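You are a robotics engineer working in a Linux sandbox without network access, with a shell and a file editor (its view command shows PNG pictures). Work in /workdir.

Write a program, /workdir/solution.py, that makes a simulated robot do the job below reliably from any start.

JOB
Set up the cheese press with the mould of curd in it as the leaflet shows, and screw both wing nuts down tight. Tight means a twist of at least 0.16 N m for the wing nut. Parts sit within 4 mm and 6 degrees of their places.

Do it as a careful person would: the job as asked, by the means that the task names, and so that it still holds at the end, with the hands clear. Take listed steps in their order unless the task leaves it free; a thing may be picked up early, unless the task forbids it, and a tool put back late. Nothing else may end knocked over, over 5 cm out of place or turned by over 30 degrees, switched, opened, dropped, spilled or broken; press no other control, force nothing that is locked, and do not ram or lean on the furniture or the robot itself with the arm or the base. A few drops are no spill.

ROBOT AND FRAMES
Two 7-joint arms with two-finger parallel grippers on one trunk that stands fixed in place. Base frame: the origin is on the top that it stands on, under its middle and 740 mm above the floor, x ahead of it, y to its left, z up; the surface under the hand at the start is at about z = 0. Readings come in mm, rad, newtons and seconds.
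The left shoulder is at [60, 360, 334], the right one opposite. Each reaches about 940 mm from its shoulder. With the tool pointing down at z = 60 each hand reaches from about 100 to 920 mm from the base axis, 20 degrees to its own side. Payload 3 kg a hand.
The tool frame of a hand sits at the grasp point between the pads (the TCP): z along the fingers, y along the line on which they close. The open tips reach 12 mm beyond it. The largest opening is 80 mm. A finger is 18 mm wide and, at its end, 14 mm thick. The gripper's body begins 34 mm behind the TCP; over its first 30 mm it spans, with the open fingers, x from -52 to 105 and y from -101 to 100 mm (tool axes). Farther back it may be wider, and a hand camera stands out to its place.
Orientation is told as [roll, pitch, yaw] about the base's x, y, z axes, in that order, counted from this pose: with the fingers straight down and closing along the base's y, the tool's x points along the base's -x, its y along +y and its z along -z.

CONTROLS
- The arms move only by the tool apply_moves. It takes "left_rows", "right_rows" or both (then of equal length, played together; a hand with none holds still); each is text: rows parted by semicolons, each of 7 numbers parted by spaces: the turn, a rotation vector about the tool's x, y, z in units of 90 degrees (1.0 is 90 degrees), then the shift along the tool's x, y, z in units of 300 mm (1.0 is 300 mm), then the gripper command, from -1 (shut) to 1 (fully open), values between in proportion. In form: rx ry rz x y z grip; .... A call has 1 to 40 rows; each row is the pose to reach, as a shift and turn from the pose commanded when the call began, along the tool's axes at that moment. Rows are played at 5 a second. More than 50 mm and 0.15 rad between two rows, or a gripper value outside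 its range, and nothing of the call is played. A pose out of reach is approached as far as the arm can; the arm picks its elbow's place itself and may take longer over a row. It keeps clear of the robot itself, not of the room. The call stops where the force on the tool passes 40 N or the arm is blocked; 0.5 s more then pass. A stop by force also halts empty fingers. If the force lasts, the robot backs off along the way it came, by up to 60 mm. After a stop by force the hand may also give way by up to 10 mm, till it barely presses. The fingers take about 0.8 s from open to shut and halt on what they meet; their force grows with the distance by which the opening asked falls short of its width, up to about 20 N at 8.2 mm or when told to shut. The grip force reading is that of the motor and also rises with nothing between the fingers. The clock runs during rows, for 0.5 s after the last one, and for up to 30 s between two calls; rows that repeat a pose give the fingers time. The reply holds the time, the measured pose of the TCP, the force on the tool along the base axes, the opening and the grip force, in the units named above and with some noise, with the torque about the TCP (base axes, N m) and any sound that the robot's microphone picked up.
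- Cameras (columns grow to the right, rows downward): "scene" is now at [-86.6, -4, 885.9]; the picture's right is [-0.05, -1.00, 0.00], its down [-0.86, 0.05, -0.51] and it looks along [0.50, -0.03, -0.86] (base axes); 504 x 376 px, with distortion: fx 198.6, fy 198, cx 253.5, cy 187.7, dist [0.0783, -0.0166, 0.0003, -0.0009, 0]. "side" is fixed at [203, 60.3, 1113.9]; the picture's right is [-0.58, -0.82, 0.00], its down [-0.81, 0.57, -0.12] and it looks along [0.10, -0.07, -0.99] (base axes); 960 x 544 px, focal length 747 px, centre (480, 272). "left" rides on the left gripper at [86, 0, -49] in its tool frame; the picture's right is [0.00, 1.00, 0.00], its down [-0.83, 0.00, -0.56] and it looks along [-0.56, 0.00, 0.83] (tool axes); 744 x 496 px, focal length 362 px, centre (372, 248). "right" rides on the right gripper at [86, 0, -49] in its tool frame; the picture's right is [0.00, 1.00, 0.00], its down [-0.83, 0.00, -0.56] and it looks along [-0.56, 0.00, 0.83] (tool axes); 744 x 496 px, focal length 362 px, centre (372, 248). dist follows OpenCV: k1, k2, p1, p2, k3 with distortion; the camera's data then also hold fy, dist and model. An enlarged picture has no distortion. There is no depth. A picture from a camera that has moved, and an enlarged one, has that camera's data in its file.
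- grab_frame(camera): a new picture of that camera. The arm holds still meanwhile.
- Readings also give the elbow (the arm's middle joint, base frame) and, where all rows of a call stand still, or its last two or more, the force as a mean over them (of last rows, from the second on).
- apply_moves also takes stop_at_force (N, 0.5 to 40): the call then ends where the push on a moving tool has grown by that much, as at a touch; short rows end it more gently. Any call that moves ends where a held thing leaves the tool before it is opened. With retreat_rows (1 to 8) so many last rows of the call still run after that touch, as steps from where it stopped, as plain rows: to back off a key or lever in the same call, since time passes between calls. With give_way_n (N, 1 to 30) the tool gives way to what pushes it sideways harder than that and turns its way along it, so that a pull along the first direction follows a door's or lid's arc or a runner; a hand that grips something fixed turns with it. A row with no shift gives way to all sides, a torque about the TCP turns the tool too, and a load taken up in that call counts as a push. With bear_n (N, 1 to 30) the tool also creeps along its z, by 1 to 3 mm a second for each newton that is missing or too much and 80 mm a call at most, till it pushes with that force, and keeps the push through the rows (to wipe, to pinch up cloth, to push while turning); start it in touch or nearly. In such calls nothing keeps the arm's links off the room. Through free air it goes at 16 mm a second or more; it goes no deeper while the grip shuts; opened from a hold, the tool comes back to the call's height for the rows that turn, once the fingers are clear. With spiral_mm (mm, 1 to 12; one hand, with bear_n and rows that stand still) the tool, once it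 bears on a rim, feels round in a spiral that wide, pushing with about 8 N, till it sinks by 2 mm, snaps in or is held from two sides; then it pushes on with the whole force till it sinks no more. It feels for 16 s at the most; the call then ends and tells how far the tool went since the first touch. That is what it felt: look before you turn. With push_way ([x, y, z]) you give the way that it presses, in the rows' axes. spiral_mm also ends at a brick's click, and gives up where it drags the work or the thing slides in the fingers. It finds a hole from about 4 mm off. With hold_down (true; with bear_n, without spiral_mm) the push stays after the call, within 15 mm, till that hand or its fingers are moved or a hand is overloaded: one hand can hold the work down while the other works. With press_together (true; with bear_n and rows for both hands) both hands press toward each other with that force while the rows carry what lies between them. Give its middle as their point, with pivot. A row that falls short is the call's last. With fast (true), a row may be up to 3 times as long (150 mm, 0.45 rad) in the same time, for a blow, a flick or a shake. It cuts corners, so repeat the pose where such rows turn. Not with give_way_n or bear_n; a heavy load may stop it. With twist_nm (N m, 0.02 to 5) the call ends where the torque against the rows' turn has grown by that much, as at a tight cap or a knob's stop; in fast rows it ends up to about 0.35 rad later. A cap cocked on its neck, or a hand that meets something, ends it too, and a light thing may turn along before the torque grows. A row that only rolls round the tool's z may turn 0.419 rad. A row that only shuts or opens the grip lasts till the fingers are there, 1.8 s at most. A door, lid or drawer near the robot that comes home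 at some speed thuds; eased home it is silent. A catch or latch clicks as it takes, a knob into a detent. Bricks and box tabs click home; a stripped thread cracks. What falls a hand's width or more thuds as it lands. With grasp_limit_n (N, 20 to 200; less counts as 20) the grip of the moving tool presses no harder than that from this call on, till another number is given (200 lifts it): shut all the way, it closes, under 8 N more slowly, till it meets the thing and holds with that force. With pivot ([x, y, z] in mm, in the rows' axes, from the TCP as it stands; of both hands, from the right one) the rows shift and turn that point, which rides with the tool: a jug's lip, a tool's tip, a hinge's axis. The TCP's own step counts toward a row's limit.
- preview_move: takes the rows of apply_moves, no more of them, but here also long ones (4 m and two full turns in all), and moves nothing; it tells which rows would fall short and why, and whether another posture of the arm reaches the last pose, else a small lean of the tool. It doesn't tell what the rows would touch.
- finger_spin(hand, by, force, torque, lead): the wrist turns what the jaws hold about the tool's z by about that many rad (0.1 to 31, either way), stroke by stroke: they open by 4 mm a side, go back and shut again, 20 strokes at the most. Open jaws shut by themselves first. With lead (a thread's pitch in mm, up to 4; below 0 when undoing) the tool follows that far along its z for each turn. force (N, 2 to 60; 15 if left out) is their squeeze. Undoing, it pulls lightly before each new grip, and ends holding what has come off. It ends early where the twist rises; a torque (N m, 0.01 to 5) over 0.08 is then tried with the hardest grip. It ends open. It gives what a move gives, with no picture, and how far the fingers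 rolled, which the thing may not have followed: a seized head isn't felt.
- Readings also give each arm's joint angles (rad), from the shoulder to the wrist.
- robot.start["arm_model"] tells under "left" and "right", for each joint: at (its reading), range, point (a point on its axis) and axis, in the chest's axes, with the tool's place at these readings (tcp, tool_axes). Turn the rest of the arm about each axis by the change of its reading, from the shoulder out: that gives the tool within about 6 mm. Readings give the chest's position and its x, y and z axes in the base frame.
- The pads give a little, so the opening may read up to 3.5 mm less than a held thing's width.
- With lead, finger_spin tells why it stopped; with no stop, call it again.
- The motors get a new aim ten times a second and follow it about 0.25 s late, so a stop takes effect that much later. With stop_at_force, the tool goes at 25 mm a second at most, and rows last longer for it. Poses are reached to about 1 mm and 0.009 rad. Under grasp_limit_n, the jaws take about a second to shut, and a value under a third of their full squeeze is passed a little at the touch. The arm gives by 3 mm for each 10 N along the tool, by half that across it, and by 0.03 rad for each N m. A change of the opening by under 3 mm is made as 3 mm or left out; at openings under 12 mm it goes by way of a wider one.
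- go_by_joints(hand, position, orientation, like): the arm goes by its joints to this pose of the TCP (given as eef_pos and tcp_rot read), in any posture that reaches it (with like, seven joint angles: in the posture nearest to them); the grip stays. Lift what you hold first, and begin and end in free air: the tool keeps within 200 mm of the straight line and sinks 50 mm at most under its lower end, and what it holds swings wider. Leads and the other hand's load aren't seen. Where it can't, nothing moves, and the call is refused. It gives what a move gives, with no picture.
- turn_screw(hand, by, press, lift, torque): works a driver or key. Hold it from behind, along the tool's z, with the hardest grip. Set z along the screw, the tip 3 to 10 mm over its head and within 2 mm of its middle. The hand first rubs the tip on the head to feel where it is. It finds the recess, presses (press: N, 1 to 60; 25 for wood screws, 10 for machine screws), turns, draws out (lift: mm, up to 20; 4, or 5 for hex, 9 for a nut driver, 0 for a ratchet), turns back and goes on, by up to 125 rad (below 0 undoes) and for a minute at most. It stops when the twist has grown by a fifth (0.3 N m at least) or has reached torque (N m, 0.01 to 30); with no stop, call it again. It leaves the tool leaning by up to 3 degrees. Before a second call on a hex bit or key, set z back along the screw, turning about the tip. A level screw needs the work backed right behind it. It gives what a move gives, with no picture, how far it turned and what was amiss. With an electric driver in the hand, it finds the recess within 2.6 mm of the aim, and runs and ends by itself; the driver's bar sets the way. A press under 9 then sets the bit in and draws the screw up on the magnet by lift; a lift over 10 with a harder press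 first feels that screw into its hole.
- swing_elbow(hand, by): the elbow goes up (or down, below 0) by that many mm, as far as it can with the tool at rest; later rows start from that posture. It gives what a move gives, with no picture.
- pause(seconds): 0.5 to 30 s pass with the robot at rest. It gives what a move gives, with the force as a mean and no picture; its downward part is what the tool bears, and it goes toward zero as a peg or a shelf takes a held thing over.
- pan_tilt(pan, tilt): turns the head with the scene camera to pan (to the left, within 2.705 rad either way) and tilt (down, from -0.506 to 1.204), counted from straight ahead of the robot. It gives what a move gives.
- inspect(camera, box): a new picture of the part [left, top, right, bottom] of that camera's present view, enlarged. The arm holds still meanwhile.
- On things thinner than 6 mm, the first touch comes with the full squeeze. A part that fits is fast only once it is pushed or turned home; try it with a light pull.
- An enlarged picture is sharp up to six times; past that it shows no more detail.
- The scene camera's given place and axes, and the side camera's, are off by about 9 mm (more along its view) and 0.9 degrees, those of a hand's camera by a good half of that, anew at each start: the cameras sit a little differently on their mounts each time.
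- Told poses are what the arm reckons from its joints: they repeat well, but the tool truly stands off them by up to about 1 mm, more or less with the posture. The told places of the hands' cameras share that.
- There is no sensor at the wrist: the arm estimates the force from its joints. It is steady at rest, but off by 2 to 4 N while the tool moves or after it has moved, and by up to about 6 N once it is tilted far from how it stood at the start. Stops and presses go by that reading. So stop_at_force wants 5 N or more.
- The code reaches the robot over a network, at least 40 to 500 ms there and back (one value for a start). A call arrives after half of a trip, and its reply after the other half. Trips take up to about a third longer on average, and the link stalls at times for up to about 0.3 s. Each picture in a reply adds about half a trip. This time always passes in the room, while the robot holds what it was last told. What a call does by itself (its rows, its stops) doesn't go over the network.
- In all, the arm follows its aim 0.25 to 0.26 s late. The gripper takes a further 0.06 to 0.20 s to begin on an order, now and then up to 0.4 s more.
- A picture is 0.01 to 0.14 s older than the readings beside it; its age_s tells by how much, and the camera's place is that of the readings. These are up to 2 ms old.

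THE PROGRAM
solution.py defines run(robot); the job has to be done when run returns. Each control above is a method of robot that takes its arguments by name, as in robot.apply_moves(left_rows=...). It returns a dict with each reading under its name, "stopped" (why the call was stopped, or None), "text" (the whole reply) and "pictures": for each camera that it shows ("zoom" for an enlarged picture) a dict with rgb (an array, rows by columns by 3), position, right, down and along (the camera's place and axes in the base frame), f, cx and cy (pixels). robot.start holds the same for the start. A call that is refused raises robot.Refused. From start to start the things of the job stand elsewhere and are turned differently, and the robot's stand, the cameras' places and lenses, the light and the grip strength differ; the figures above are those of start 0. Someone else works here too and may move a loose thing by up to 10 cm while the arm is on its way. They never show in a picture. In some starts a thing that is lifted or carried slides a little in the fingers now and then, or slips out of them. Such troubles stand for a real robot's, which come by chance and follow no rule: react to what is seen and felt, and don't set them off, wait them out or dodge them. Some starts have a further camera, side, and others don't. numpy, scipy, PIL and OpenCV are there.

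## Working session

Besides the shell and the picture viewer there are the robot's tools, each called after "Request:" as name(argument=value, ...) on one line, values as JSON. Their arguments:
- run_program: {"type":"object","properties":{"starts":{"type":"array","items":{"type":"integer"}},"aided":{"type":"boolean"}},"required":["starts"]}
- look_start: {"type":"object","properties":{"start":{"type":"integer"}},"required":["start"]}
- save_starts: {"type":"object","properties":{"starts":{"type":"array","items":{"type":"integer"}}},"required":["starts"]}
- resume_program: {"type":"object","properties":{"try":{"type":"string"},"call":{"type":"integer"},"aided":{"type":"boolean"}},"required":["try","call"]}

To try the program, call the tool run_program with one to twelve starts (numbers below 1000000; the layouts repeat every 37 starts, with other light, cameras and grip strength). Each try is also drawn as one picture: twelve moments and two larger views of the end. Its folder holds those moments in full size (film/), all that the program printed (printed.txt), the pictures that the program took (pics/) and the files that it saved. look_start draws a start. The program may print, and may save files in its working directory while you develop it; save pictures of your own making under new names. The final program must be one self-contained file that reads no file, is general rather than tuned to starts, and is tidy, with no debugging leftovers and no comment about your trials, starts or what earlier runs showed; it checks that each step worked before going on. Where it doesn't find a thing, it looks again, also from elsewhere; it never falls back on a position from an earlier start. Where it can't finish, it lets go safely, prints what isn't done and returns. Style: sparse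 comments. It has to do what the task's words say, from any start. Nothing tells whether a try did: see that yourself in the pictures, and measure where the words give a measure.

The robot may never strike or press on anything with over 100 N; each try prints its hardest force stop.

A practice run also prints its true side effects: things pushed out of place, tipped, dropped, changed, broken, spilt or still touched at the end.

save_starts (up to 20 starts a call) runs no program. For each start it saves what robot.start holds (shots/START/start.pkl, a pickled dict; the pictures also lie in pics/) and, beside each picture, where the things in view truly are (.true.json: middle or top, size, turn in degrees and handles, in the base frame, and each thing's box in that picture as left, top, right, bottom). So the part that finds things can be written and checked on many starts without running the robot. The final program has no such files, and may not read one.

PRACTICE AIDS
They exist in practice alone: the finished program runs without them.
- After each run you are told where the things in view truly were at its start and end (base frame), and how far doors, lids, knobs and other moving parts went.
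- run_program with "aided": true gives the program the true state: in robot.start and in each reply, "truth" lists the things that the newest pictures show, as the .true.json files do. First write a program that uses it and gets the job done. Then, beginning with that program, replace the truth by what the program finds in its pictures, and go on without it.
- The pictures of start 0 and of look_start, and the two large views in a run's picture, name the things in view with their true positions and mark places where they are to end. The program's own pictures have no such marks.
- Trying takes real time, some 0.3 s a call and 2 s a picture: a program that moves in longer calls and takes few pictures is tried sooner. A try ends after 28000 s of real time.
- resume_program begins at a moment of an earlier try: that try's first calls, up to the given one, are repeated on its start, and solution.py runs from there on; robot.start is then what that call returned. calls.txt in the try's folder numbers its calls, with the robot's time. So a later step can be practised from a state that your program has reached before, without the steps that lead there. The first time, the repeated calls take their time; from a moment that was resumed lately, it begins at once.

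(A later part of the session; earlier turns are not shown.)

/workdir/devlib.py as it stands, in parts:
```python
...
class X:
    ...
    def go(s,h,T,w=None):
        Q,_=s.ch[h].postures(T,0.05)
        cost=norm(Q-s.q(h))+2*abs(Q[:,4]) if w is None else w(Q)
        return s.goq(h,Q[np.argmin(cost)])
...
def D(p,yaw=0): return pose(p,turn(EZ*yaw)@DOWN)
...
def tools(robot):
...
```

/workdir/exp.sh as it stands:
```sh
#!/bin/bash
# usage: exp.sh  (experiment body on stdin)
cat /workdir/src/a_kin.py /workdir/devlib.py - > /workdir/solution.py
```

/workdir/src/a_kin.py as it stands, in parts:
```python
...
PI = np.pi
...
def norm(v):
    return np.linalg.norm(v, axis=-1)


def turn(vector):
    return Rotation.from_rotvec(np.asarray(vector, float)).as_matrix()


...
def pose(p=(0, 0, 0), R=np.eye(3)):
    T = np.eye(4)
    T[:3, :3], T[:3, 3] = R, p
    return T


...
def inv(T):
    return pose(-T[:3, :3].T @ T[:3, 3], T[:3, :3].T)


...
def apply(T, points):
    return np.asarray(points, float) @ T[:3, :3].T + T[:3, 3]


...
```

Request:
run_program(starts=[0], aided=true)

```text
start 0: the program ran to its end; ended at 40 s after 43 calls; force stops 0; side effects: none; picture: runs/011_start0/film.png
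truly, at the start (base frame, mm): cheese press frame middle [318.0, 40.0, 135.0], turned -90.0 degrees; whey dish middle [305.0, 325.0, 24.0], turned -90.0 degrees; drain plate middle [462.0, 325.0, 23.0], turned -90.0 degrees; mould of curd middle [472.0, -225.0, 55.0], turned -90.0 degrees; round follower middle [285.0, -220.0, 26.0], turned -90.0 degrees; pusher block middle [442.0, -374.0, 40.0], turned 29.0 degrees; wooden press bar middle [380.0, 208.0, 31.0], turned 0.0 degrees; metal top bar middle [380.0, -128.0, 26.0], turned 0.0 degrees; thick washer middle [260.0, -320.0, 24.0], turned -90.0 degrees; thick washer middle [366.0, -320.0, 24.0], turned -90.0 degrees; pressure spring middle [194.0, 180.0, 16.0], turned -24.0 degrees; thick washer middle [313.0, -320.0, 24.0], turned -90.0 degrees; thick washer middle [419.0, -320.0, 24.0], turned -90.0 degrees; pressure spring middle [336.0, 449.0, 28.0], turned -32.0 degrees; wing nut middle [420.0, 427.0, 24.0], turned -90.0 degrees; wing nut middle [490.0, 427.0, 24.0], turned -90.0 degrees
truly, at the end (base frame, mm): cheese press frame middle [318.0, 40.0, 135.0], turned -90.0 degrees; whey dish middle [305.0, 325.0, 24.0], turned -90.0 degrees; drain plate middle [462.0, 325.0, 23.0], turned -90.0 degrees; mould of curd middle [472.0, -225.0, 55.0], turned -90.0 degrees; round follower middle [285.0, -220.0, 26.0], turned -90.0 degrees; pusher block middle [442.0, -374.0, 40.0], turned 29.0 degrees; wooden press bar middle [380.0, 208.0, 31.0], turned 0.0 degrees; metal top bar middle [380.0, -128.0, 26.0], turned 0.0 degrees; thick washer middle [260.0, -320.0, 24.0], turned -90.0 degrees; thick washer middle [366.0, -320.0, 24.0], turned -90.0 degrees; pressure spring middle [194.0, 180.0, 16.0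], turned -24.0 degrees; thick washer middle [313.0, -320.0, 24.0], turned -90.0 degrees; thick washer middle [419.0, -320.0, 24.0], turned -90.0 degrees; pressure spring middle [336.0, 449.0, 28.0], turned -32.0 degrees; wing nut middle [420.0, 427.0, 24.0], turned -90.0 degrees; wing nut middle [490.0, 427.0, 24.0], turned -90.0 degrees
-0.002   0.     -0.0034] pos [ 0.   -0.28 99.8 ] F [-0.3, 0.3, 0.3] [-0.07, -0.14, 0.09] 23.8
[0, 0, 0, 0, 0, 0.002] err [-0.   -0.28 -0.2 ] [-0.002   0.     -0.0054] pos [ 0.   -0.28 99.8 ] F [-0.3, 0.3, 0.4] [-0.08, -0.15, 0.1] 24.6
[0, 0, 0, 0, 0, 0.002] err [-0.07 -0.21 -0.2 ] [-0.002  -0.      0.0016] pos [-0.07 -0.21 99.8 ] F [-0.2, 0.2, 0.2] [-0.05, -0.13, 0.03] 25.3
[0, 0, 0, 0, 0, 0.002] err [ 0.07 -0.21 -0.2 ] [-0.002   0.     -0.0004] pos [ 0.07 -0.21 99.8 ] F [-0.1, 0.2, 0.4] [-0.05, -0.14, 0.04] 26.1
[0, 0, 0, 0, 0, 0.002] err [-0.   -0.28 -0.2 ] [-0.002   0.     -0.0024] pos [ 0.   -0.28 99.8 ] F [-0.1, 0.2, 0.3] [-0.05, -0.13, 0.04] 26.9
[0, 0, 0, 0, 0, -0.002] err [-0.   -0.28 -0.2 ] [-0.002   0.     -0.0004] pos [ 0.   -0.28 99.8 ] F [-0.1, 0.3, 0.4] [-0.06, -0.12, 0.04] 27.6
[0, 0, 0, 0, 0, -0.002] err [-0.   -0.28 -0.2 ] [-0.002  -0.      0.0016] pos [ 0.   -0.28 99.8 ] F [-0.1, 0.2, 0.3] [-0.04, -0.13, 0.04] 28.4
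[0, 0, 0, 0, 0, -0.002] err [-0.   -0.28 -0.2 ] [-0.002  -0.      0.0036] pos [ 0.   -0.28 99.8 ] F [-0.2, 0.3, 0.4] [-0.04, -0.13, 0.04] 29.1
[0, 0, 0, 0, 0, -0.002] err [ 0.   -0.28 -0.2 ] [-0.002  -0.      0.0056] pos [ 0.   -0.28 99.8 ] F [-0.1, 0.2, 0.3] [-0.05, -0.14, 0.04] 29.9
[0, 0, -15, 0, 0, 0] err [0.64 0.07 0.  ] [-0.002  -0.      0.0056] pos [ 0.64  0.07 85.  ] F [0.8, 0.6, -0.6] [-0.16, -0.11, -0.11] 31.0
[0, 0, 10, 0, 0, 0] err [0.07 0.07 0.1 ] [-0.002  -0.      0.0056] pos [ 0.07  0.07 95.1 ] F [1.2, -0.9, 0.5] [0.1, -0.03, -0.04] 32.2
[0, 0, 5, 0, 0, 0] err [0.28 0.14 0.5 ] [-0.002  -0.      0.0056] pos [  0.28   0.14 100.5 ] F [1.5, -0.7, 0.4] [0.09, -0.2, 0.02] 33.3
[0, 0, -15, 0, 0, 0] err [-0.21 -0.21 -0.3 ] [-0.002  -0.      0.0056] pos [-0.21 -0.21 84.7 ] F [0.7, -0.3, -0.9] [-0.11, -0.13, -0.11] 34.5
[0, 0, 10, 0, 0, 0] err [0.07 0.07 0.7 ] [-0.002  -0.      0.0056] pos [ 0.07  0.07 95.7 ] F [0.7, 0.0, -0.4] [-0.04, -0.02, -0.01] 35.6
[0, 0, 5, 0, 0, 0] err [ 0.    0.42 -0.1 ] [-0.002  -0.      0.0056] pos [ 0.    0.42 99.9 ] F [1.0, 0.1, -0.3] [-0.04, 0.02, 0.02] 36.8
[0, 0, -15, 0, 0, 0] err [0.07 0.07 0.3 ] [-0.002  -0.      0.0056] pos [ 0.07  0.07 85.3 ] F [0.1, -0.1, -1.6] [0.03, -0.01, -0.11] 38.0
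[0, 0, 10, 0, 0, 0] err [ 0.    0.42 -0.1 ] [-0.002  -0.      0.0056] pos [ 0.    0.42 94.9 ] F [0.1, 0.0, 0.0] [-0.02, -0.06, 0.05] 39.1
[0, 0, 5, 0, 0, 0] err [-0.35  0.07 -0.1 ] [-0.002  -0.      0.0056] pos [-0.35  0.07 99.9 ] F [0.6, 0.3, 0.0] [-0.05, -0.04, 0.07] 40.3
real 23.823854207992554 40.3
```

```bash
cd /workdir && cut -c1-420 runs/011_start0/printed.txt | head -62 | cut -c1-260
```

```text
goq left t 2.2 [400.2, 349.9, 419.9] [-0.002, -0.002, 0.002] F [2.8, 0.3, 0.0] op 79.9 0.2 q [-0.065, -0.702, 0.026, -2.489, 0.017, 1.789, -0.049] None
   dq [-0.001 -0.002 -0.001 -0.002 -0.001  0.002 -0.002]
goq right t 4.5 [317.9, -55.2, 400.2] [0.002, -0.002, -0.784] F [1.2, -0.4, 0.3] op 79.9 0.2 q [0.932, -0.501, -0.052, -2.395, -0.03, 1.896, 1.679] None
   dq [-0.01  -0.001  0.01  -0.002  0.001  0.001 -0.003]
time: 4.5
left_eef_pos: [400.1, 350.0, 419.9]
left_tcp_rot: [0.0, 0.0, 0.002]
left_wrist_force: [2.2, 0.6, 0.1]
left_wrist_torque: [-0.09, 0.22, -0.06]
left_opening: 79.9
left_grip_force: 0.1
left_joint angles: [0.065, -0.702, -0.026, 2.489, -0.017, 1.354, 0.049]
left_elbow: [-81.1, 371.1, 628.9]
right_eef_pos: [317.9, -55.2, 400.2]
right_tcp_rot: [0.002, -0.002, -0.784]
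right_wrist_force: [1.2, -0.4, 0.3]
right_wrist_torque: [-0.03, 0.0, -0.08]
right_opening: 79.9
right_grip_force: 0.2
right_joint angles: [0.932, -0.501, -0.052, 2.395, -0.03, 1.246, 1.679]
right_elbow: [15.8, -427.1, 651.2]
chest position: [-0.1, -0.1, 334.0]
chest axes: [[1.0, 0.0, 0.0], [0.0, 1.0, 0.0], [0.0, 0.0, 1.0]]
head pan, tilt: [-0.054, 1.042]
[0, 0, 0, 0, 0, 0] err [-0.14 -0.14 -0.1 ] [-0.002   0.     -0.0034] pos [-0.14 -0.14 -0.1 ] F [1.2, -0.5, 0.4] [-0.03, -0.01, -0.06] 5.2
[0, 0, 100, 0, 0, 0] err [-0.57 -0.57  0.  ] [-0.002   0.     -0.0034] pos [ -0.57  -0.57 100.  ] F [0.8, -0.7, -0.3] [0.1, 0.0, 0.07] 7.0
time: 7.0
left_eef_pos: [400.1, 349.9, 420.0]
left_tcp_rot: [0.0, 0.0, 0.002]
left_wrist_force: [2.1, 0.7, 0.3]
left_wrist_torque: [-0.1, 0.21, -0.06]
left_opening: 79.9
left_grip_force: 0.1
left_joint angles: [0.065, -0.702, -0.026, 2.489, -0.017, 1.354, 0.049]
left_elbow: [-81.1, 371.1, 628.9]
right_eef_pos: [318.0, -55.8, 300.0]
right_tcp_rot: [0.002, 0.0, -0.782]
right_wrist_force: [0.8, -0.7, -0.3]
right_wrist_torque: [0.1, 0.0, 0.07]
right_opening: 79.9
right_grip_force: 0.0
right_joint angles: [0.909, -0.417, -0.038, 2.59, -0.019, 0.967, 1.667]
right_elbow: [29.8, -402.8, 656.1]
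right joints allow a turn about the tool's z of: [0.524, -6.109]
chest position: [-0.1, -0.1, 334.0]
chest axes: [[1.0, 0.0, 0.0], [0.0, 1.0, 0.0], [0.0, 0.0, 1.0]]
head pan, tilt: [-0.054, 1.042]
[0, 0, 0, 0, 0, 0] err [-0.57 -0.57 -0.5 ] [-0.002   0.     -0.0034] pos [-0.57 -0.57 99.5 ] F [0.9, -0.8, -0.3] [0.1, 0.01, 0.06] 7.8
[0, 0, 0, 0, 0, 0] err [-0.57 -0.57 -0.4 ] [-0.002   0.     -0.0034] pos [-0.57 -0.57 99.6 ] F [0.9, -0.8, -0.4] [0.11, 0.03, 0.06] 8.5
[0.2, 0, 0, 0, 0, 0] err [-0.77 -0.57 -0.4 ] [-0.002   0.     -0.0034] pos [-0.57 -0.57 99.6 ] F [1.0, -0.8, -0.4] [0.11, 0.02, 0.07] 9.3
[0.2, 0, 0, 0, 0, 0] err [ 0.24  0.49 -0.4 ] [-0.002   0.     -0.0034] pos [ 0.64  0.49 99.6 ] F [0.9, -0.3, -0.5] [-0.01, -0.08, 0.07] 10.0
[0.2, 0, 0, 0, 0, 0] err [ 0.04  0.49 -0.4 ] [-0.002   0.     -0.0034] pos [ 0.64  0.49 99.6 ] F [0.8, -0.4, -0.4] [-0.02, -0.1, 0.06] 10.8
[0.2, 0, 0, 0, 0, 0] err [-0.16  0.49 -0.4 ] [-0.002   0.     -0.0034] pos [ 0.64  0.49 99.6 ] F [0.9, -0.3, -0.4] [-0.02, -0.08, 0.07] 11.6
[0.2, 0, 0, 0, 0, 0] err [ 0.2  -0.49 -0.3 ] [-0.002   0.     -0.0034] pos [ 1.2  -0.49 99.7 ] F [1.1, 0.0, 0.1] [-0.06, -0.11, -0.01] 12.3
[0.2, 0, 0, 0, 0, 0] err [-0.07 -0.42 -0.3 ] [-0.002   0.     -0.0034] pos [ 1.13 -0.42 99.7 ] F [1.0, 0.0, 0.1] [-0.06, -0.1, -0.01] 13.1
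[-0.2, 0, 0, 0, 0, 0] err [ 0.13 -0.42 -0.3 ] [-0.002   0.     -0.0034] pos [ 1.13 -0.42 99.7 ] F [1.1, 0.0, 0.1] [-0.06, -0.1, -0.01] 13.8
[-0.2, 0, 0, 0, 0, 0] err [ 0.33 -0.42 -0.3 ] [-0.002   0.     -0.0034] pos [ 1.13 -0.42 99.7 ] F [1.1, 0.0, 0.1] [-0.05, -0.1, 0.0] 14.6
[-0.2, 0, 0, 0, 0, 0] err [-0.11  0.49 -0.2 ] [-0.002   0.     -0.0034] pos [ 0.49  0.49 99.8 ] F [0.7, -0.1, 0.0] [-0.11, -0.11, 0.05] 15.3
[-0.2, 0, 0, 0, 0, 0] err [ 0.17  0.42 -0.2 ] [-0.002   0.     -0.0034] pos [ 0.57  0.42 99.8 ] F [0.6, 0.0, 0.0] [-0.12, -0.13, 0.06] 16.1
[-0.2, 0, 0, 0, 0, 0] err [ 0.37  0.42 -0.2 ] [-0.002   0.     -0.0034] pos [ 0.57  0.42 99.8 ] F [0.7, 0.0, 0.0] [-0.11, -0.12, 0.05] 16.9
[-0.2, 0, 0, 0, 0, 0] err [ 0.57  0.42 -0.2 ] [-0.002   0.     -0.0034] pos [ 0.57  0.42 99.8 ] F [0.7, 0.1, -0.1] [-0.12, -0.11, 0.04] 17.6
[0, 0.3, 0, 0, 0, 0] err [ 0.57  0.12 -0.2 ] [-0.002   0.     -0.0034] pos [ 0.57  0.42 99.8 ] F [0.7, 0.1, 0.0] [-0.13, -0.1, 0.05] 18.4
```

```bash
cd /workdir && ./exp.sh <<'E'
import time
def run(robot):
    x,tr,weigh,mv=tools(robot)
    h='left'; t0=time.time(); print(time.strftime('%X'))
    dr=[t for t in robot.preview_move(left_rows='0 0 0 0 0 0 1')['truth'] if 'drain' in t['name']][0]['centre']
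    x.go('right',D((400,-450,420))); A=D((dr[0]-20,dr[1],200),PI); A=D((dr[0]+60,dr[1]-0,300),0); x.go(h,A)
    def rel(v,n=1,hold=0,**k):
        rows=[' '.join('%.7f'%a for a in [*(np.array(v[3:])*min(i,n)/n/(PI/2)),*(np.array(v[:3])*min(i,n)/n/300),1]) for i in range(1,n+1+hold)]
        x.r=robot.apply_moves(left_rows=';'.join(rows),**k); return x.T(h)
    cmd=A; ref=[]
    def step(v,**k):
        nonlocal cmd
        T=rel(v,**k); cmd=cmd@pose(v[:3],turn(v[3:]))
        c=robot.inspect(camera=h,box=[310,30,434,113])['pictures']['zoom']
        g=cv2.cvtColor(c['rgb'],cv2.COLOR_RGB2GRAY).astype('f'); C=pose(c['position'],Rotation.from_matrix(np.array([c['right'],c['down'],c['along']]).T).as_matrix())
        def pix(C,P): p=apply(inv(C),P); return p[:2]/p[2]*c['f']
        if not ref:
            d=C[:3,:3]@np.array([(372-c['cx'])/c['f'],(248-c['cy'])/c['f'],1]); ref.extend([g,C[:3,3]+d*(18-C[2,3])/d[2],inv(T)@C,C,cmd])
        W=np.eye(2,3,dtype='f'); cv2.findTransformECC(ref[0],g,W,cv2.MOTION_EUCLIDEAN,(3,60,1e-5),None,9); s=W@[372,248,1]-[372,248]; k=norm(ref[1]-C[:3,3])/c['f']
        print(v,'image',(s*k).round(2),'told',((pix(C,ref[1])-pix(ref[3],ref[1]))*k).round(2),'cmd',((pix(cmd@ref[2],ref[1])-pix(ref[4]@ref[2],ref[1]))*k).round(2),'rot img %.4f'%np.arctan2(W[1,0],W[0,0]),x.r['left_tcp_rot'],x.r['left_joint angles'])
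    step([0,0,170,0,0,0],n=10,hold=2)
    for v in ([0,0,0,0,0,0],)+([.25,0,0,0,0,0],)*5+([-.25,0,0,0,0,0],)*5+([0,.25,0,0,0,0],)*5+([0,-.25,0,0,0,0],)*5+([0,0,0,0,0,.002],)*5: step(v)
    for v in ([20,0,-30,0,0,0],[0,-20,-30,0,0,0],[-20,10,-10,0,0,0]):
        rel(v,n=3); cmd=cmd@pose(v[:3]); step([-a for a in v],n=3)
    print('real',time.time()-t0,x.r['time'],time.strftime('%X'))
E
```

```text
(no output)
```

Request:
run_program(starts=[0,35], aided=true)

```text
start 0: the program ran to its end; ended at 41 s after 66 calls; force stops 0; side effects: none; picture: runs/012_start0/film.png
truly, at the start (base frame, mm): cheese press frame middle [318.0, 40.0, 135.0], turned -90.0 degrees; whey dish middle [305.0, 325.0, 24.0], turned -90.0 degrees; drain plate middle [462.0, 325.0, 23.0], turned -90.0 degrees; mould of curd middle [472.0, -225.0, 55.0], turned -90.0 degrees; round follower middle [285.0, -220.0, 26.0], turned -90.0 degrees; pusher block middle [442.0, -374.0, 40.0], turned 29.0 degrees; wooden press bar middle [380.0, 208.0, 31.0], turned 0.0 degrees; metal top bar middle [380.0, -128.0, 26.0], turned 0.0 degrees; thick washer middle [260.0, -320.0, 24.0], turned -90.0 degrees; thick washer middle [366.0, -320.0, 24.0], turned -90.0 degrees; pressure spring middle [194.0, 180.0, 16.0], turned -24.0 degrees; thick washer middle [313.0, -320.0, 24.0], turned -90.0 degrees; thick washer middle [419.0, -320.0, 24.0], turned -90.0 degrees; pressure spring middle [336.0, 449.0, 28.0], turned -32.0 degrees; wing nut middle [420.0, 427.0, 24.0], turned -90.0 degrees; wing nut middle [490.0, 427.0, 24.0], turned -90.0 degrees
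truly, at the end (base frame, mm): cheese press frame middle [318.0, 40.0, 135.0], turned -90.0 degrees; whey dish middle [305.0, 325.0, 24.0], turned -90.0 degrees; drain plate middle [462.0, 325.0, 23.0], turned -90.0 degrees; mould of curd middle [472.0, -225.0, 55.0], turned -90.0 degrees; round follower middle [285.0, -220.0, 26.0], turned -90.0 degrees; pusher block middle [442.0, -374.0, 40.0], turned 29.0 degrees; wooden press bar middle [380.0, 208.0, 31.0], turned 0.0 degrees; metal top bar middle [380.0, -128.0, 26.0], turned 0.0 degrees; thick washer middle [260.0, -320.0, 24.0], turned -90.0 degrees; thick washer middle [366.0, -320.0, 24.0], turned -90.0 degrees; pressure spring middle [194.0, 180.0, 16.0], turned -24.0 degrees; thick washer middle [313.0, -320.0, 24.0], turned -90.0 degrees; thick washer middle [419.0, -320.0, 24.0], turned -90.0 degrees; pressure spring middle [336.0, 449.0, 28.0], turned -32.0 degrees; wing nut middle [420.0, 427.0, 24.0], turned -90.0 degrees; wing nut middle [490.0, 427.0, 24.0], turned -90.0 degrees
 0, 0, 0, 0] image [ 0.01 -0.09] told [-0.   -0.16] cmd [-1.12  0.  ] rot img 0.0000 [0.0, 0.0, -0.002] [0.171, 0.126, -0.093, 2.525, 0.024, 0.49, 0.056]
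[0, 0.25, 0, 0, 0, 0] image [-1.12 -1.49] told [-1.1  -1.67] cmd [-1.39  0.  ] rot img -0.0017 [0.0, 0.0, -0.002] [0.169, 0.127, -0.093, 2.522, 0.026, 0.492, 0.054]
[0, -0.25, 0, 0, 0, 0] image [-1.1  -1.44] told [-1.1  -1.57] cmd [-1.12  0.  ] rot img -0.0017 [0.0, 0.0, -0.002] [0.169, 0.127, -0.093, 2.524, 0.024, 0.492, 0.054]
[0, -0.25, 0, 0, 0, 0] image [ 0.13 -1.36] told [ 0.16 -1.43] cmd [-0.84  0.  ] rot img 0.0004 [0.0, 0.0, -0.002] [0.171, 0.127, -0.093, 2.524, 0.024, 0.492, 0.056]
[0, -0.25, 0, 0, 0, 0] image [ 0.08 -1.35] told [ 0.17 -1.42] cmd [-0.56  0.  ] rot img 0.0002 [0.0, 0.0, -0.002] [0.171, 0.127, -0.093, 2.524, 0.024, 0.492, 0.056]
[0, -0.25, 0, 0, 0, 0] image [ 0.09 -1.37] told [ 0.17 -1.43] cmd [-0.28  0.  ] rot img 0.0002 [0.0, 0.0, -0.002] [0.171, 0.127, -0.093, 2.524, 0.024, 0.492, 0.056]
[0, -0.25, 0, 0, 0, 0] image [ 0.08 -1.38] told [ 0.17 -1.43] cmd [0. 0.] rot img 0.0002 [0.0, 0.0, -0.002] [0.171, 0.127, -0.093, 2.524, 0.024, 0.492, 0.056]
[0, 0, 0, 0, 0, 0.002] image [ 0.09 -1.37] told [ 0.17 -1.43] cmd [-0.14 -0.  ] rot img 0.0002 [0.0, 0.0, -0.002] [0.171, 0.127, -0.093, 2.524, 0.024, 0.492, 0.056]
[0, 0, 0, 0, 0, 0.002] image [ 0.08 -1.36] told [ 0.17 -1.43] cmd [-0.28 -0.  ] rot img 0.0002 [0.0, 0.0, -0.002] [0.171, 0.127, -0.093, 2.524, 0.024, 0.492, 0.056]
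[0, 0, 0, 0, 0, 0.002] image [ 0.08 -1.39] told [ 0.17 -1.43] cmd [-0.43 -0.  ] rot img 0.0002 [0.0, 0.0, -0.002] [0.171, 0.127, -0.093, 2.524, 0.024, 0.492, 0.056]
[0, 0, 0, 0, 0, 0.002] image [-0.56 -1.37] told [-0.58 -1.34] cmd [-0.57 -0.01] rot img -0.0095 [0.0, 0.0, -0.011] [0.169, 0.127, -0.091, 2.524, 0.024, 0.492, 0.047]
[0, 0, 0, 0, 0, 0.002] image [-0.55 -1.35] told [-0.58 -1.34] cmd [-0.71 -0.01] rot img -0.0096 [0.0, 0.0, -0.011] [0.169, 0.127, -0.091, 2.524, 0.024, 0.492, 0.047]
[-20, 0, 30, 0, 0, 0] image [-0.67 -0.21] told [-0.52 -0.29] cmd [-0.71 -0.01] rot img -0.0096 [0.0, 0.002, -0.011] [0.168, 0.127, -0.089, 2.525, 0.024, 0.492, 0.047]
[0, 20, 30, 0, 0, 0] image [-0.79 -0.73] told [-0.58 -0.71] cmd [-0.71 -0.01] rot img -0.0099 [0.0, 0.002, -0.011] [0.166, 0.129, -0.089, 2.524, 0.026, 0.49, 0.047]
[20, -10, 10, 0, 0, 0] image [-0.47 -0.52] told [-0.35 -0.51] cmd [-0.71 -0.01] rot img -0.0098 [0.0, 0.0, -0.011] [0.166, 0.126, -0.087, 2.525, 0.023, 0.49, 0.049]
real 52.41153883934021 40.9 20:16:00

start 35: the program ran to its end; ended at 47 s after 66 calls; force stops 0; side effects: none; picture: runs/012_start35/film.png
truly, at the start (base frame, mm): cheese press frame middle [318.0, 40.0, 135.0], turned -90.0 degrees; whey dish middle [305.0, 325.0, 24.0], turned -90.0 degrees; drain plate middle [462.0, 325.0, 23.0], turned -90.0 degrees; mould of curd middle [534.0, -253.0, 55.0], turned -2.0 degrees; round follower middle [171.0, -205.0, 14.0], turned -109.0 degrees; pusher block middle [531.0, -377.0, 40.0], turned -128.0 degrees; wooden press bar middle [380.0, 208.0, 31.0], turned 0.0 degrees; metal top bar middle [380.0, -128.0, 26.0], turned 0.0 degrees; thick washer middle [260.0, -320.0, 24.0], turned -90.0 degrees; thick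 washer middle [366.0, -320.0, 24.0], turned -90.0 degrees; pressure spring middle [198.0, 141.0, 16.0], turned -18.0 degrees; thick washer middle [313.0, -320.0, 24.0], turned -90.0 degrees; thick washer middle [419.0, -320.0, 24.0], turned -90.0 degrees; pressure spring middle [368.0, 439.0, 28.0], turned 11.0 degrees; wing nut middle [420.0, 427.0, 24.0], turned -90.0 degrees; wing nut middle [490.0, 427.0, 24.0], turned -90.0 degrees
truly, at the end (base frame, mm): cheese press frame middle [318.0, 40.0, 135.0], turned -90.0 degrees; whey dish middle [305.0, 325.0, 24.0], turned -90.0 degrees; drain plate middle [462.0, 325.0, 23.0], turned -90.0 degrees; mould of curd middle [534.0, -253.0, 55.0], turned -2.0 degrees; round follower middle [171.0, -205.0, 14.0], turned -109.0 degrees; pusher block middle [531.0, -377.0, 40.0], turned -128.0 degrees; wooden press bar middle [380.0, 208.0, 31.0], turned 0.0 degrees; metal top bar middle [380.0, -128.0, 26.0], turned 0.0 degrees; thick washer middle [260.0, -320.0, 24.0], turned -90.0 degrees; thick washer middle [366.0, -320.0, 24.0], turned -90.0 degrees; pressure spring middle [198.0, 141.0, 16.0], turned -18.0 degrees; thick washer middle [313.0, -320.0, 24.0], turned -90.0 degrees; thick washer middle [419.0, -320.0, 24.0], turned -90.0 degrees; pressure spring middle [368.0, 439.0, 28.0], turned 11.0 degrees; wing nut middle [420.0, 427.0, 24.0], turned -90.0 degrees; wing nut middle [490.0, 427.0, 24.0], turned -90.0 degrees
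 told [-1.    0.28] cmd [-1.11 -0.  ] rot img -0.0018 [-0.002, 0.0, -0.002] [0.168, 0.127, -0.089, 2.525, 0.026, 0.489, 0.052]
[0, 0.25, 0, 0, 0, 0] image [-1.17  0.18] told [-1.    0.26] cmd [-1.39 -0.  ] rot img -0.0019 [-0.002, 0.0, -0.002] [0.168, 0.127, -0.089, 2.525, 0.026, 0.489, 0.052]
[0, -0.25, 0, 0, 0, 0] image [-1.16  0.18] told [-1.    0.26] cmd [-1.11 -0.  ] rot img -0.0019 [-0.002, 0.0, -0.002] [0.168, 0.127, -0.089, 2.525, 0.026, 0.489, 0.052]
[0, -0.25, 0, 0, 0, 0] image [-1.17  0.2 ] told [-1.    0.28] cmd [-0.83 -0.  ] rot img -0.0018 [-0.002, 0.0, -0.002] [0.168, 0.127, -0.089, 2.525, 0.026, 0.489, 0.052]
[0, -0.25, 0, 0, 0, 0] image [-1.15  0.17] told [-0.99  0.26] cmd [-0.56 -0.  ] rot img -0.0019 [-0.002, 0.0, -0.002] [0.168, 0.127, -0.089, 2.525, 0.026, 0.489, 0.052]
[0, -0.25, 0, 0, 0, 0] image [-1.17  0.19] told [-1.    0.26] cmd [-0.28 -0.  ] rot img -0.0019 [-0.002, 0.0, -0.002] [0.168, 0.127, -0.089, 2.525, 0.026, 0.489, 0.052]
[0, -0.25, 0, 0, 0, 0] image [0.08 0.03] told [0.11 0.08] cmd [0. 0.] rot img -0.0000 [-0.002, 0.0, -0.002] [0.168, 0.127, -0.089, 2.524, 0.026, 0.489, 0.056]
[0, 0, 0, 0, 0, 0.002] image [0.06 0.07] told [0.13 0.2 ] cmd [-0.14  0.  ] rot img -0.0000 [-0.002, 0.0, -0.002] [0.168, 0.127, -0.089, 2.524, 0.026, 0.489, 0.056]
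[0, 0, 0, 0, 0, 0.002] image [0.06 0.09] told [0.13 0.2 ] cmd [-0.28  0.  ] rot img -0.0000 [-0.002, 0.0, -0.002] [0.168, 0.127, -0.089, 2.524, 0.026, 0.489, 0.056]
[0, 0, 0, 0, 0, 0.002] image [0.05 0.08] told [0.12 0.2 ] cmd [-0.42  0.  ] rot img -0.0000 [-0.002, 0.0, -0.002] [0.168, 0.127, -0.089, 2.524, 0.026, 0.489, 0.056]
[0, 0, 0, 0, 0, 0.002] image [-0.6   0.03] told [-0.43  0.05] cmd [-0.56  0.01] rot img -0.0098 [-0.002, 0.0, -0.01] [0.168, 0.127, -0.087, 2.524, 0.026, 0.489, 0.047]
[0, 0, 0, 0, 0, 0.002] image [-0.59  0.06] told [-0.42  0.18] cmd [-0.7   0.01] rot img -0.0099 [-0.002, 0.0, -0.01] [0.168, 0.129, -0.087, 2.524, 0.026, 0.489, 0.047]
[-20, 0, 30, 0, 0, 0] image [-1.67 -0.13] told [-1.62 -0.26] cmd [-0.7   0.01] rot img -0.0113 [-0.002, 0.002, -0.01] [0.164, 0.131, -0.087, 2.522, 0.026, 0.49, 0.044]
[0, 20, 30, 0, 0, 0] image [-1.01  0.71] told [-1.07  0.68] cmd [-0.7   0.01] rot img -0.0103 [-0.002, 0.0, -0.01] [0.164, 0.127, -0.086, 2.525, 0.026, 0.49, 0.045]
[20, -10, 10, 0, 0, 0] image [-1.27 -0.14] told [-1.26 -0.1 ] cmd [-0.7   0.01] rot img -0.0109 [0.0, -0.002, -0.01] [0.162, 0.127, -0.084, 2.525, 0.024, 0.489, 0.047]
real 55.255051136016846 46.4 20:16:04
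```

```bash
cd /workdir; cut -c1-200 runs/012_start0/printed.txt; tail -32 runs/013_start35/printed.txt | cut -c1-110; head -1 runs/013_start35/printed.txt
```

```text
20:15:08
goq right t 2.3 [400.2, -450.3, 419.9] [0.003, -0.002, 0.0] F [0.7, 0.5, -0.1] op 79.9 0.0 q [0.208, -0.717, -0.365, -2.456, -0.237, 1.768, -0.026] None
   dq [-0.01   0.     0.004 -0.002  0.007  0.002 -0.008]
goq left t 4.1 [522.3, 325.4, 300.2] [-0.002, -0.002, -0.002] F [1.4, -0.7, -0.2] op 79.9 0.0 q [-0.176, -0.215, 0.098, -2.396, 0.024, 2.184, -0.093] None
   dq [ 0.01  -0.001 -0.01   0.    -0.004  0.001  0.004]
[0, 0, 170, 0, 0, 0] image [-0. -0.] told [0. 0.] cmd [0. 0.] rot img -0.0000 [0.0, 0.0, -0.002] [0.171, 0.126, -0.093, 2.527, 0.024, 0.49, 0.056]
[0, 0, 0, 0, 0, 0] image [ 0.01 -0.11] told [-0.   -0.17] cmd [0. 0.] rot img 0.0000 [0.0, 0.0, -0.002] [0.171, 0.126, -0.093, 2.525, 0.024, 0.49, 0.056]
[0.25, 0, 0, 0, 0, 0] image [ 0.   -0.09] told [-0.   -0.16] cmd [-0.    0.31] rot img 0.0000 [0.0, 0.0, -0.002] [0.171, 0.126, -0.093, 2.525, 0.024, 0.49, 0.056]
[0.25, 0, 0, 0, 0, 0] image [ 0.01 -0.09] told [-0.   -0.17] cmd [-0.    0.61] rot img 0.0000 [0.0, 0.0, -0.002] [0.171, 0.126, -0.093, 2.525, 0.024, 0.49, 0.056]
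[0.25, 0, 0, 0, 0, 0] image [ 0.02 -0.09] told [-0.   -0.16] cmd [-0.    0.92] rot img -0.0000 [0.0, 0.0, -0.002] [0.171, 0.126, -0.093, 2.525, 0.024, 0.49, 0.056]
[0.25, 0, 0, 0, 0, 0] image [ 0.  -0.1] told [-0.   -0.17] cmd [-0.    1.23] rot img -0.0000 [0.0, 0.0, -0.002] [0.171, 0.126, -0.093, 2.525, 0.024, 0.49, 0.056]
[0.25, 0, 0, 0, 0, 0] image [ 0.01 -0.08] told [-0.   -0.16] cmd [-0.    1.53] rot img -0.0000 [0.0, 0.0, -0.002] [0.171, 0.126, -0.093, 2.525, 0.024, 0.49, 0.056]
[-0.25, 0, 0, 0, 0, 0] image [ 0.01 -0.1 ] told [-0.   -0.17] cmd [-0.    1.23] rot img 0.0000 [0.0, 0.0, -0.002] [0.171, 0.126, -0.093, 2.525, 0.024, 0.49, 0.056]
[-0.25, 0, 0, 0, 0, 0] image [ 0.   -0.09] told [-0.   -0.16] cmd [-0.    0.92] rot img 0.0000 [0.0, 0.0, -0.002] [0.171, 0.126, -0.093, 2.525, 0.024, 0.49, 0.056]
[-0.25, 0, 0, 0, 0, 0] image [ 0.01 -0.1 ] told [-0.   -0.17] cmd [-0.    0.61] rot img 0.0000 [0.0, 0.0, -0.002] [0.171, 0.126, -0.093, 2.525, 0.024, 0.49, 0.056]
[-0.25, 0, 0, 0, 0, 0] image [ 0.01 -0.09] told [-0.   -0.16] cmd [-0.    0.31] rot img 0.0000 [0.0, 0.0, -0.002] [0.171, 0.126, -0.093, 2.525, 0.024, 0.49, 0.056]
[-0.25, 0, 0, 0, 0, 0] image [ 0.   -0.09] told [-0.   -0.16] cmd [0. 0.] rot img 0.0001 [0.0, 0.0, -0.002] [0.171, 0.126, -0.093, 2.525, 0.024, 0.49, 0.056]
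[0, 0.25, 0, 0, 0, 0] image [ 0.01 -0.09] told [-0.   -0.16] cmd [-0.28  0.  ] rot img -0.0000 [0.0, 0.0, -0.002] [0.171, 0.126, -0.093, 2.525, 0.024, 0.49, 0.056]
[0, 0.25, 0, 0, 0, 0] image [ 0.01 -0.09] told [-0.   -0.16] cmd [-0.56  0.  ] rot img -0.0000 [0.0, 0.0, -0.002] [0.171, 0.126, -0.093, 2.525, 0.024, 0.49, 0.056]
[0, 0.25, 0, 0, 0, 0] image [ 0.   -0.09] told [-0.   -0.16] cmd [-0.84  0.  ] rot img 0.0001 [0.0, 0.0, -0.002] [0.171, 0.126, -0.093, 2.525, 0.024, 0.49, 0.056]
[0, 0.25, 0, 0, 0, 0] image [ 0.01 -0.09] told [-0.   -0.16] cmd [-1.12  0.  ] rot img 0.0000 [0.0, 0.0, -0.002] [0.171, 0.126, -0.093, 2.525, 0.024, 0.49, 0.056]
[0, 0.25, 0, 0, 0, 0] image [-1.12 -1.49] told [-1.1  -1.67] cmd [-1.39  0.  ] rot img -0.0017 [0.0, 0.0, -0.002] [0.169, 0.127, -0.093, 2.522, 0.026, 0.492, 0.054]
[0, -0.25, 0, 0, 0, 0] image [-1.1  -1.44] told [-1.1  -1.57] cmd [-1.12  0.  ] rot img -0.0017 [0.0, 0.0, -0.002] [0.169, 0.127, -0.093, 2.524, 0.024, 0.492, 0.054]
[0, -0.25, 0, 0, 0, 0] image [ 0.13 -1.36] told [ 0.16 -1.43] cmd [-0.84  0.  ] rot img 0.0004 [0.0, 0.0, -0.002] [0.171, 0.127, -0.093, 2.524, 0.024, 0.492, 0.056]
[0, -0.25, 0, 0, 0, 0] image [ 0.08 -1.35] told [ 0.17 -1.42] cmd [-0.56  0.  ] rot img 0.0002 [0.0, 0.0, -0.002] [0.171, 0.127, -0.093, 2.524, 0.024, 0.492, 0.056]
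[0, -0.25, 0, 0, 0, 0] image [ 0.09 -1.37] told [ 0.17 -1.43] cmd [-0.28  0.  ] rot img 0.0002 [0.0, 0.0, -0.002] [0.171, 0.127, -0.093, 2.524, 0.024, 0.492, 0.056]
[0, -0.25, 0, 0, 0, 0] image [ 0.08 -1.38] told [ 0.17 -1.43] cmd [0. 0.] rot img 0.0002 [0.0, 0.0, -0.002] [0.171, 0.127, -0.093, 2.524, 0.024, 0.492, 0.056]
[0, 0, 0, 0, 0, 0.002] image [ 0.09 -1.37] told [ 0.17 -1.43] cmd [-0.14 -0.  ] rot img 0.0002 [0.0, 0.0, -0.002] [0.171, 0.127, -0.093, 2.524, 0.024, 0.492, 0.056]
[0, 0, 0, 0, 0, 0.002] image [ 0.08 -1.36] told [ 0.17 -1.43] cmd [-0.28 -0.  ] rot img 0.0002 [0.0, 0.0, -0.002] [0.171, 0.127, -0.093, 2.524, 0.024, 0.492, 0.056]
[0, 0, 0, 0, 0, 0.002] image [ 0.08 -1.39] told [ 0.17 -1.43] cmd [-0.43 -0.  ] rot img 0.0002 [0.0, 0.0, -0.002] [0.171, 0.127, -0.093, 2.524, 0.024, 0.492, 0.056]
[0, 0, 0, 0, 0, 0.002] image [-0.56 -1.37] told [-0.58 -1.34] cmd [-0.57 -0.01] rot img -0.0095 [0.0, 0.0, -0.011] [0.169, 0.127, -0.091, 2.524, 0.024, 0.492, 0.047]
[0, 0, 0, 0, 0, 0.002] image [-0.55 -1.35] told [-0.58 -1.34] cmd [-0.71 -0.01] rot img -0.0096 [0.0, 0.0, -0.011] [0.169, 0.127, -0.091, 2.524, 0.024, 0.492, 0.047]
[-20, 0, 30, 0, 0, 0] image [-0.67 -0.21] told [-0.52 -0.29] cmd [-0.71 -0.01] rot img -0.0096 [0.0, 0.002, -0.011] [0.168, 0.127, -0.089, 2.525, 0.024, 0.492, 0.047]
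[0, 20, 30, 0, 0, 0] image [-0.79 -0.73] told [-0.58 -0.71] cmd [-0.71 -0.01] rot img -0.0099 [0.0, 0.002, -0.011] [0.166, 0.129, -0.089, 2.524, 0.026, 0.49, 0.047]
[20, -10, 10, 0, 0, 0] image [-0.47 -0.52] told [-0.35 -0.51] cmd [-0.71 -0.01] rot img -0.0098 [0.0, 0.0, -0.011] [0.166, 0.126, -0.087, 2.525, 0.023, 0.49, 0.049]
real 52.41153883934021 40.9 20:16:00tail: cannot open 'runs/013_start35/printed.txt' for reading: No such file or directory
head: cannot open 'runs/013_start35/printed.txt' for reading: No such file or directory
```

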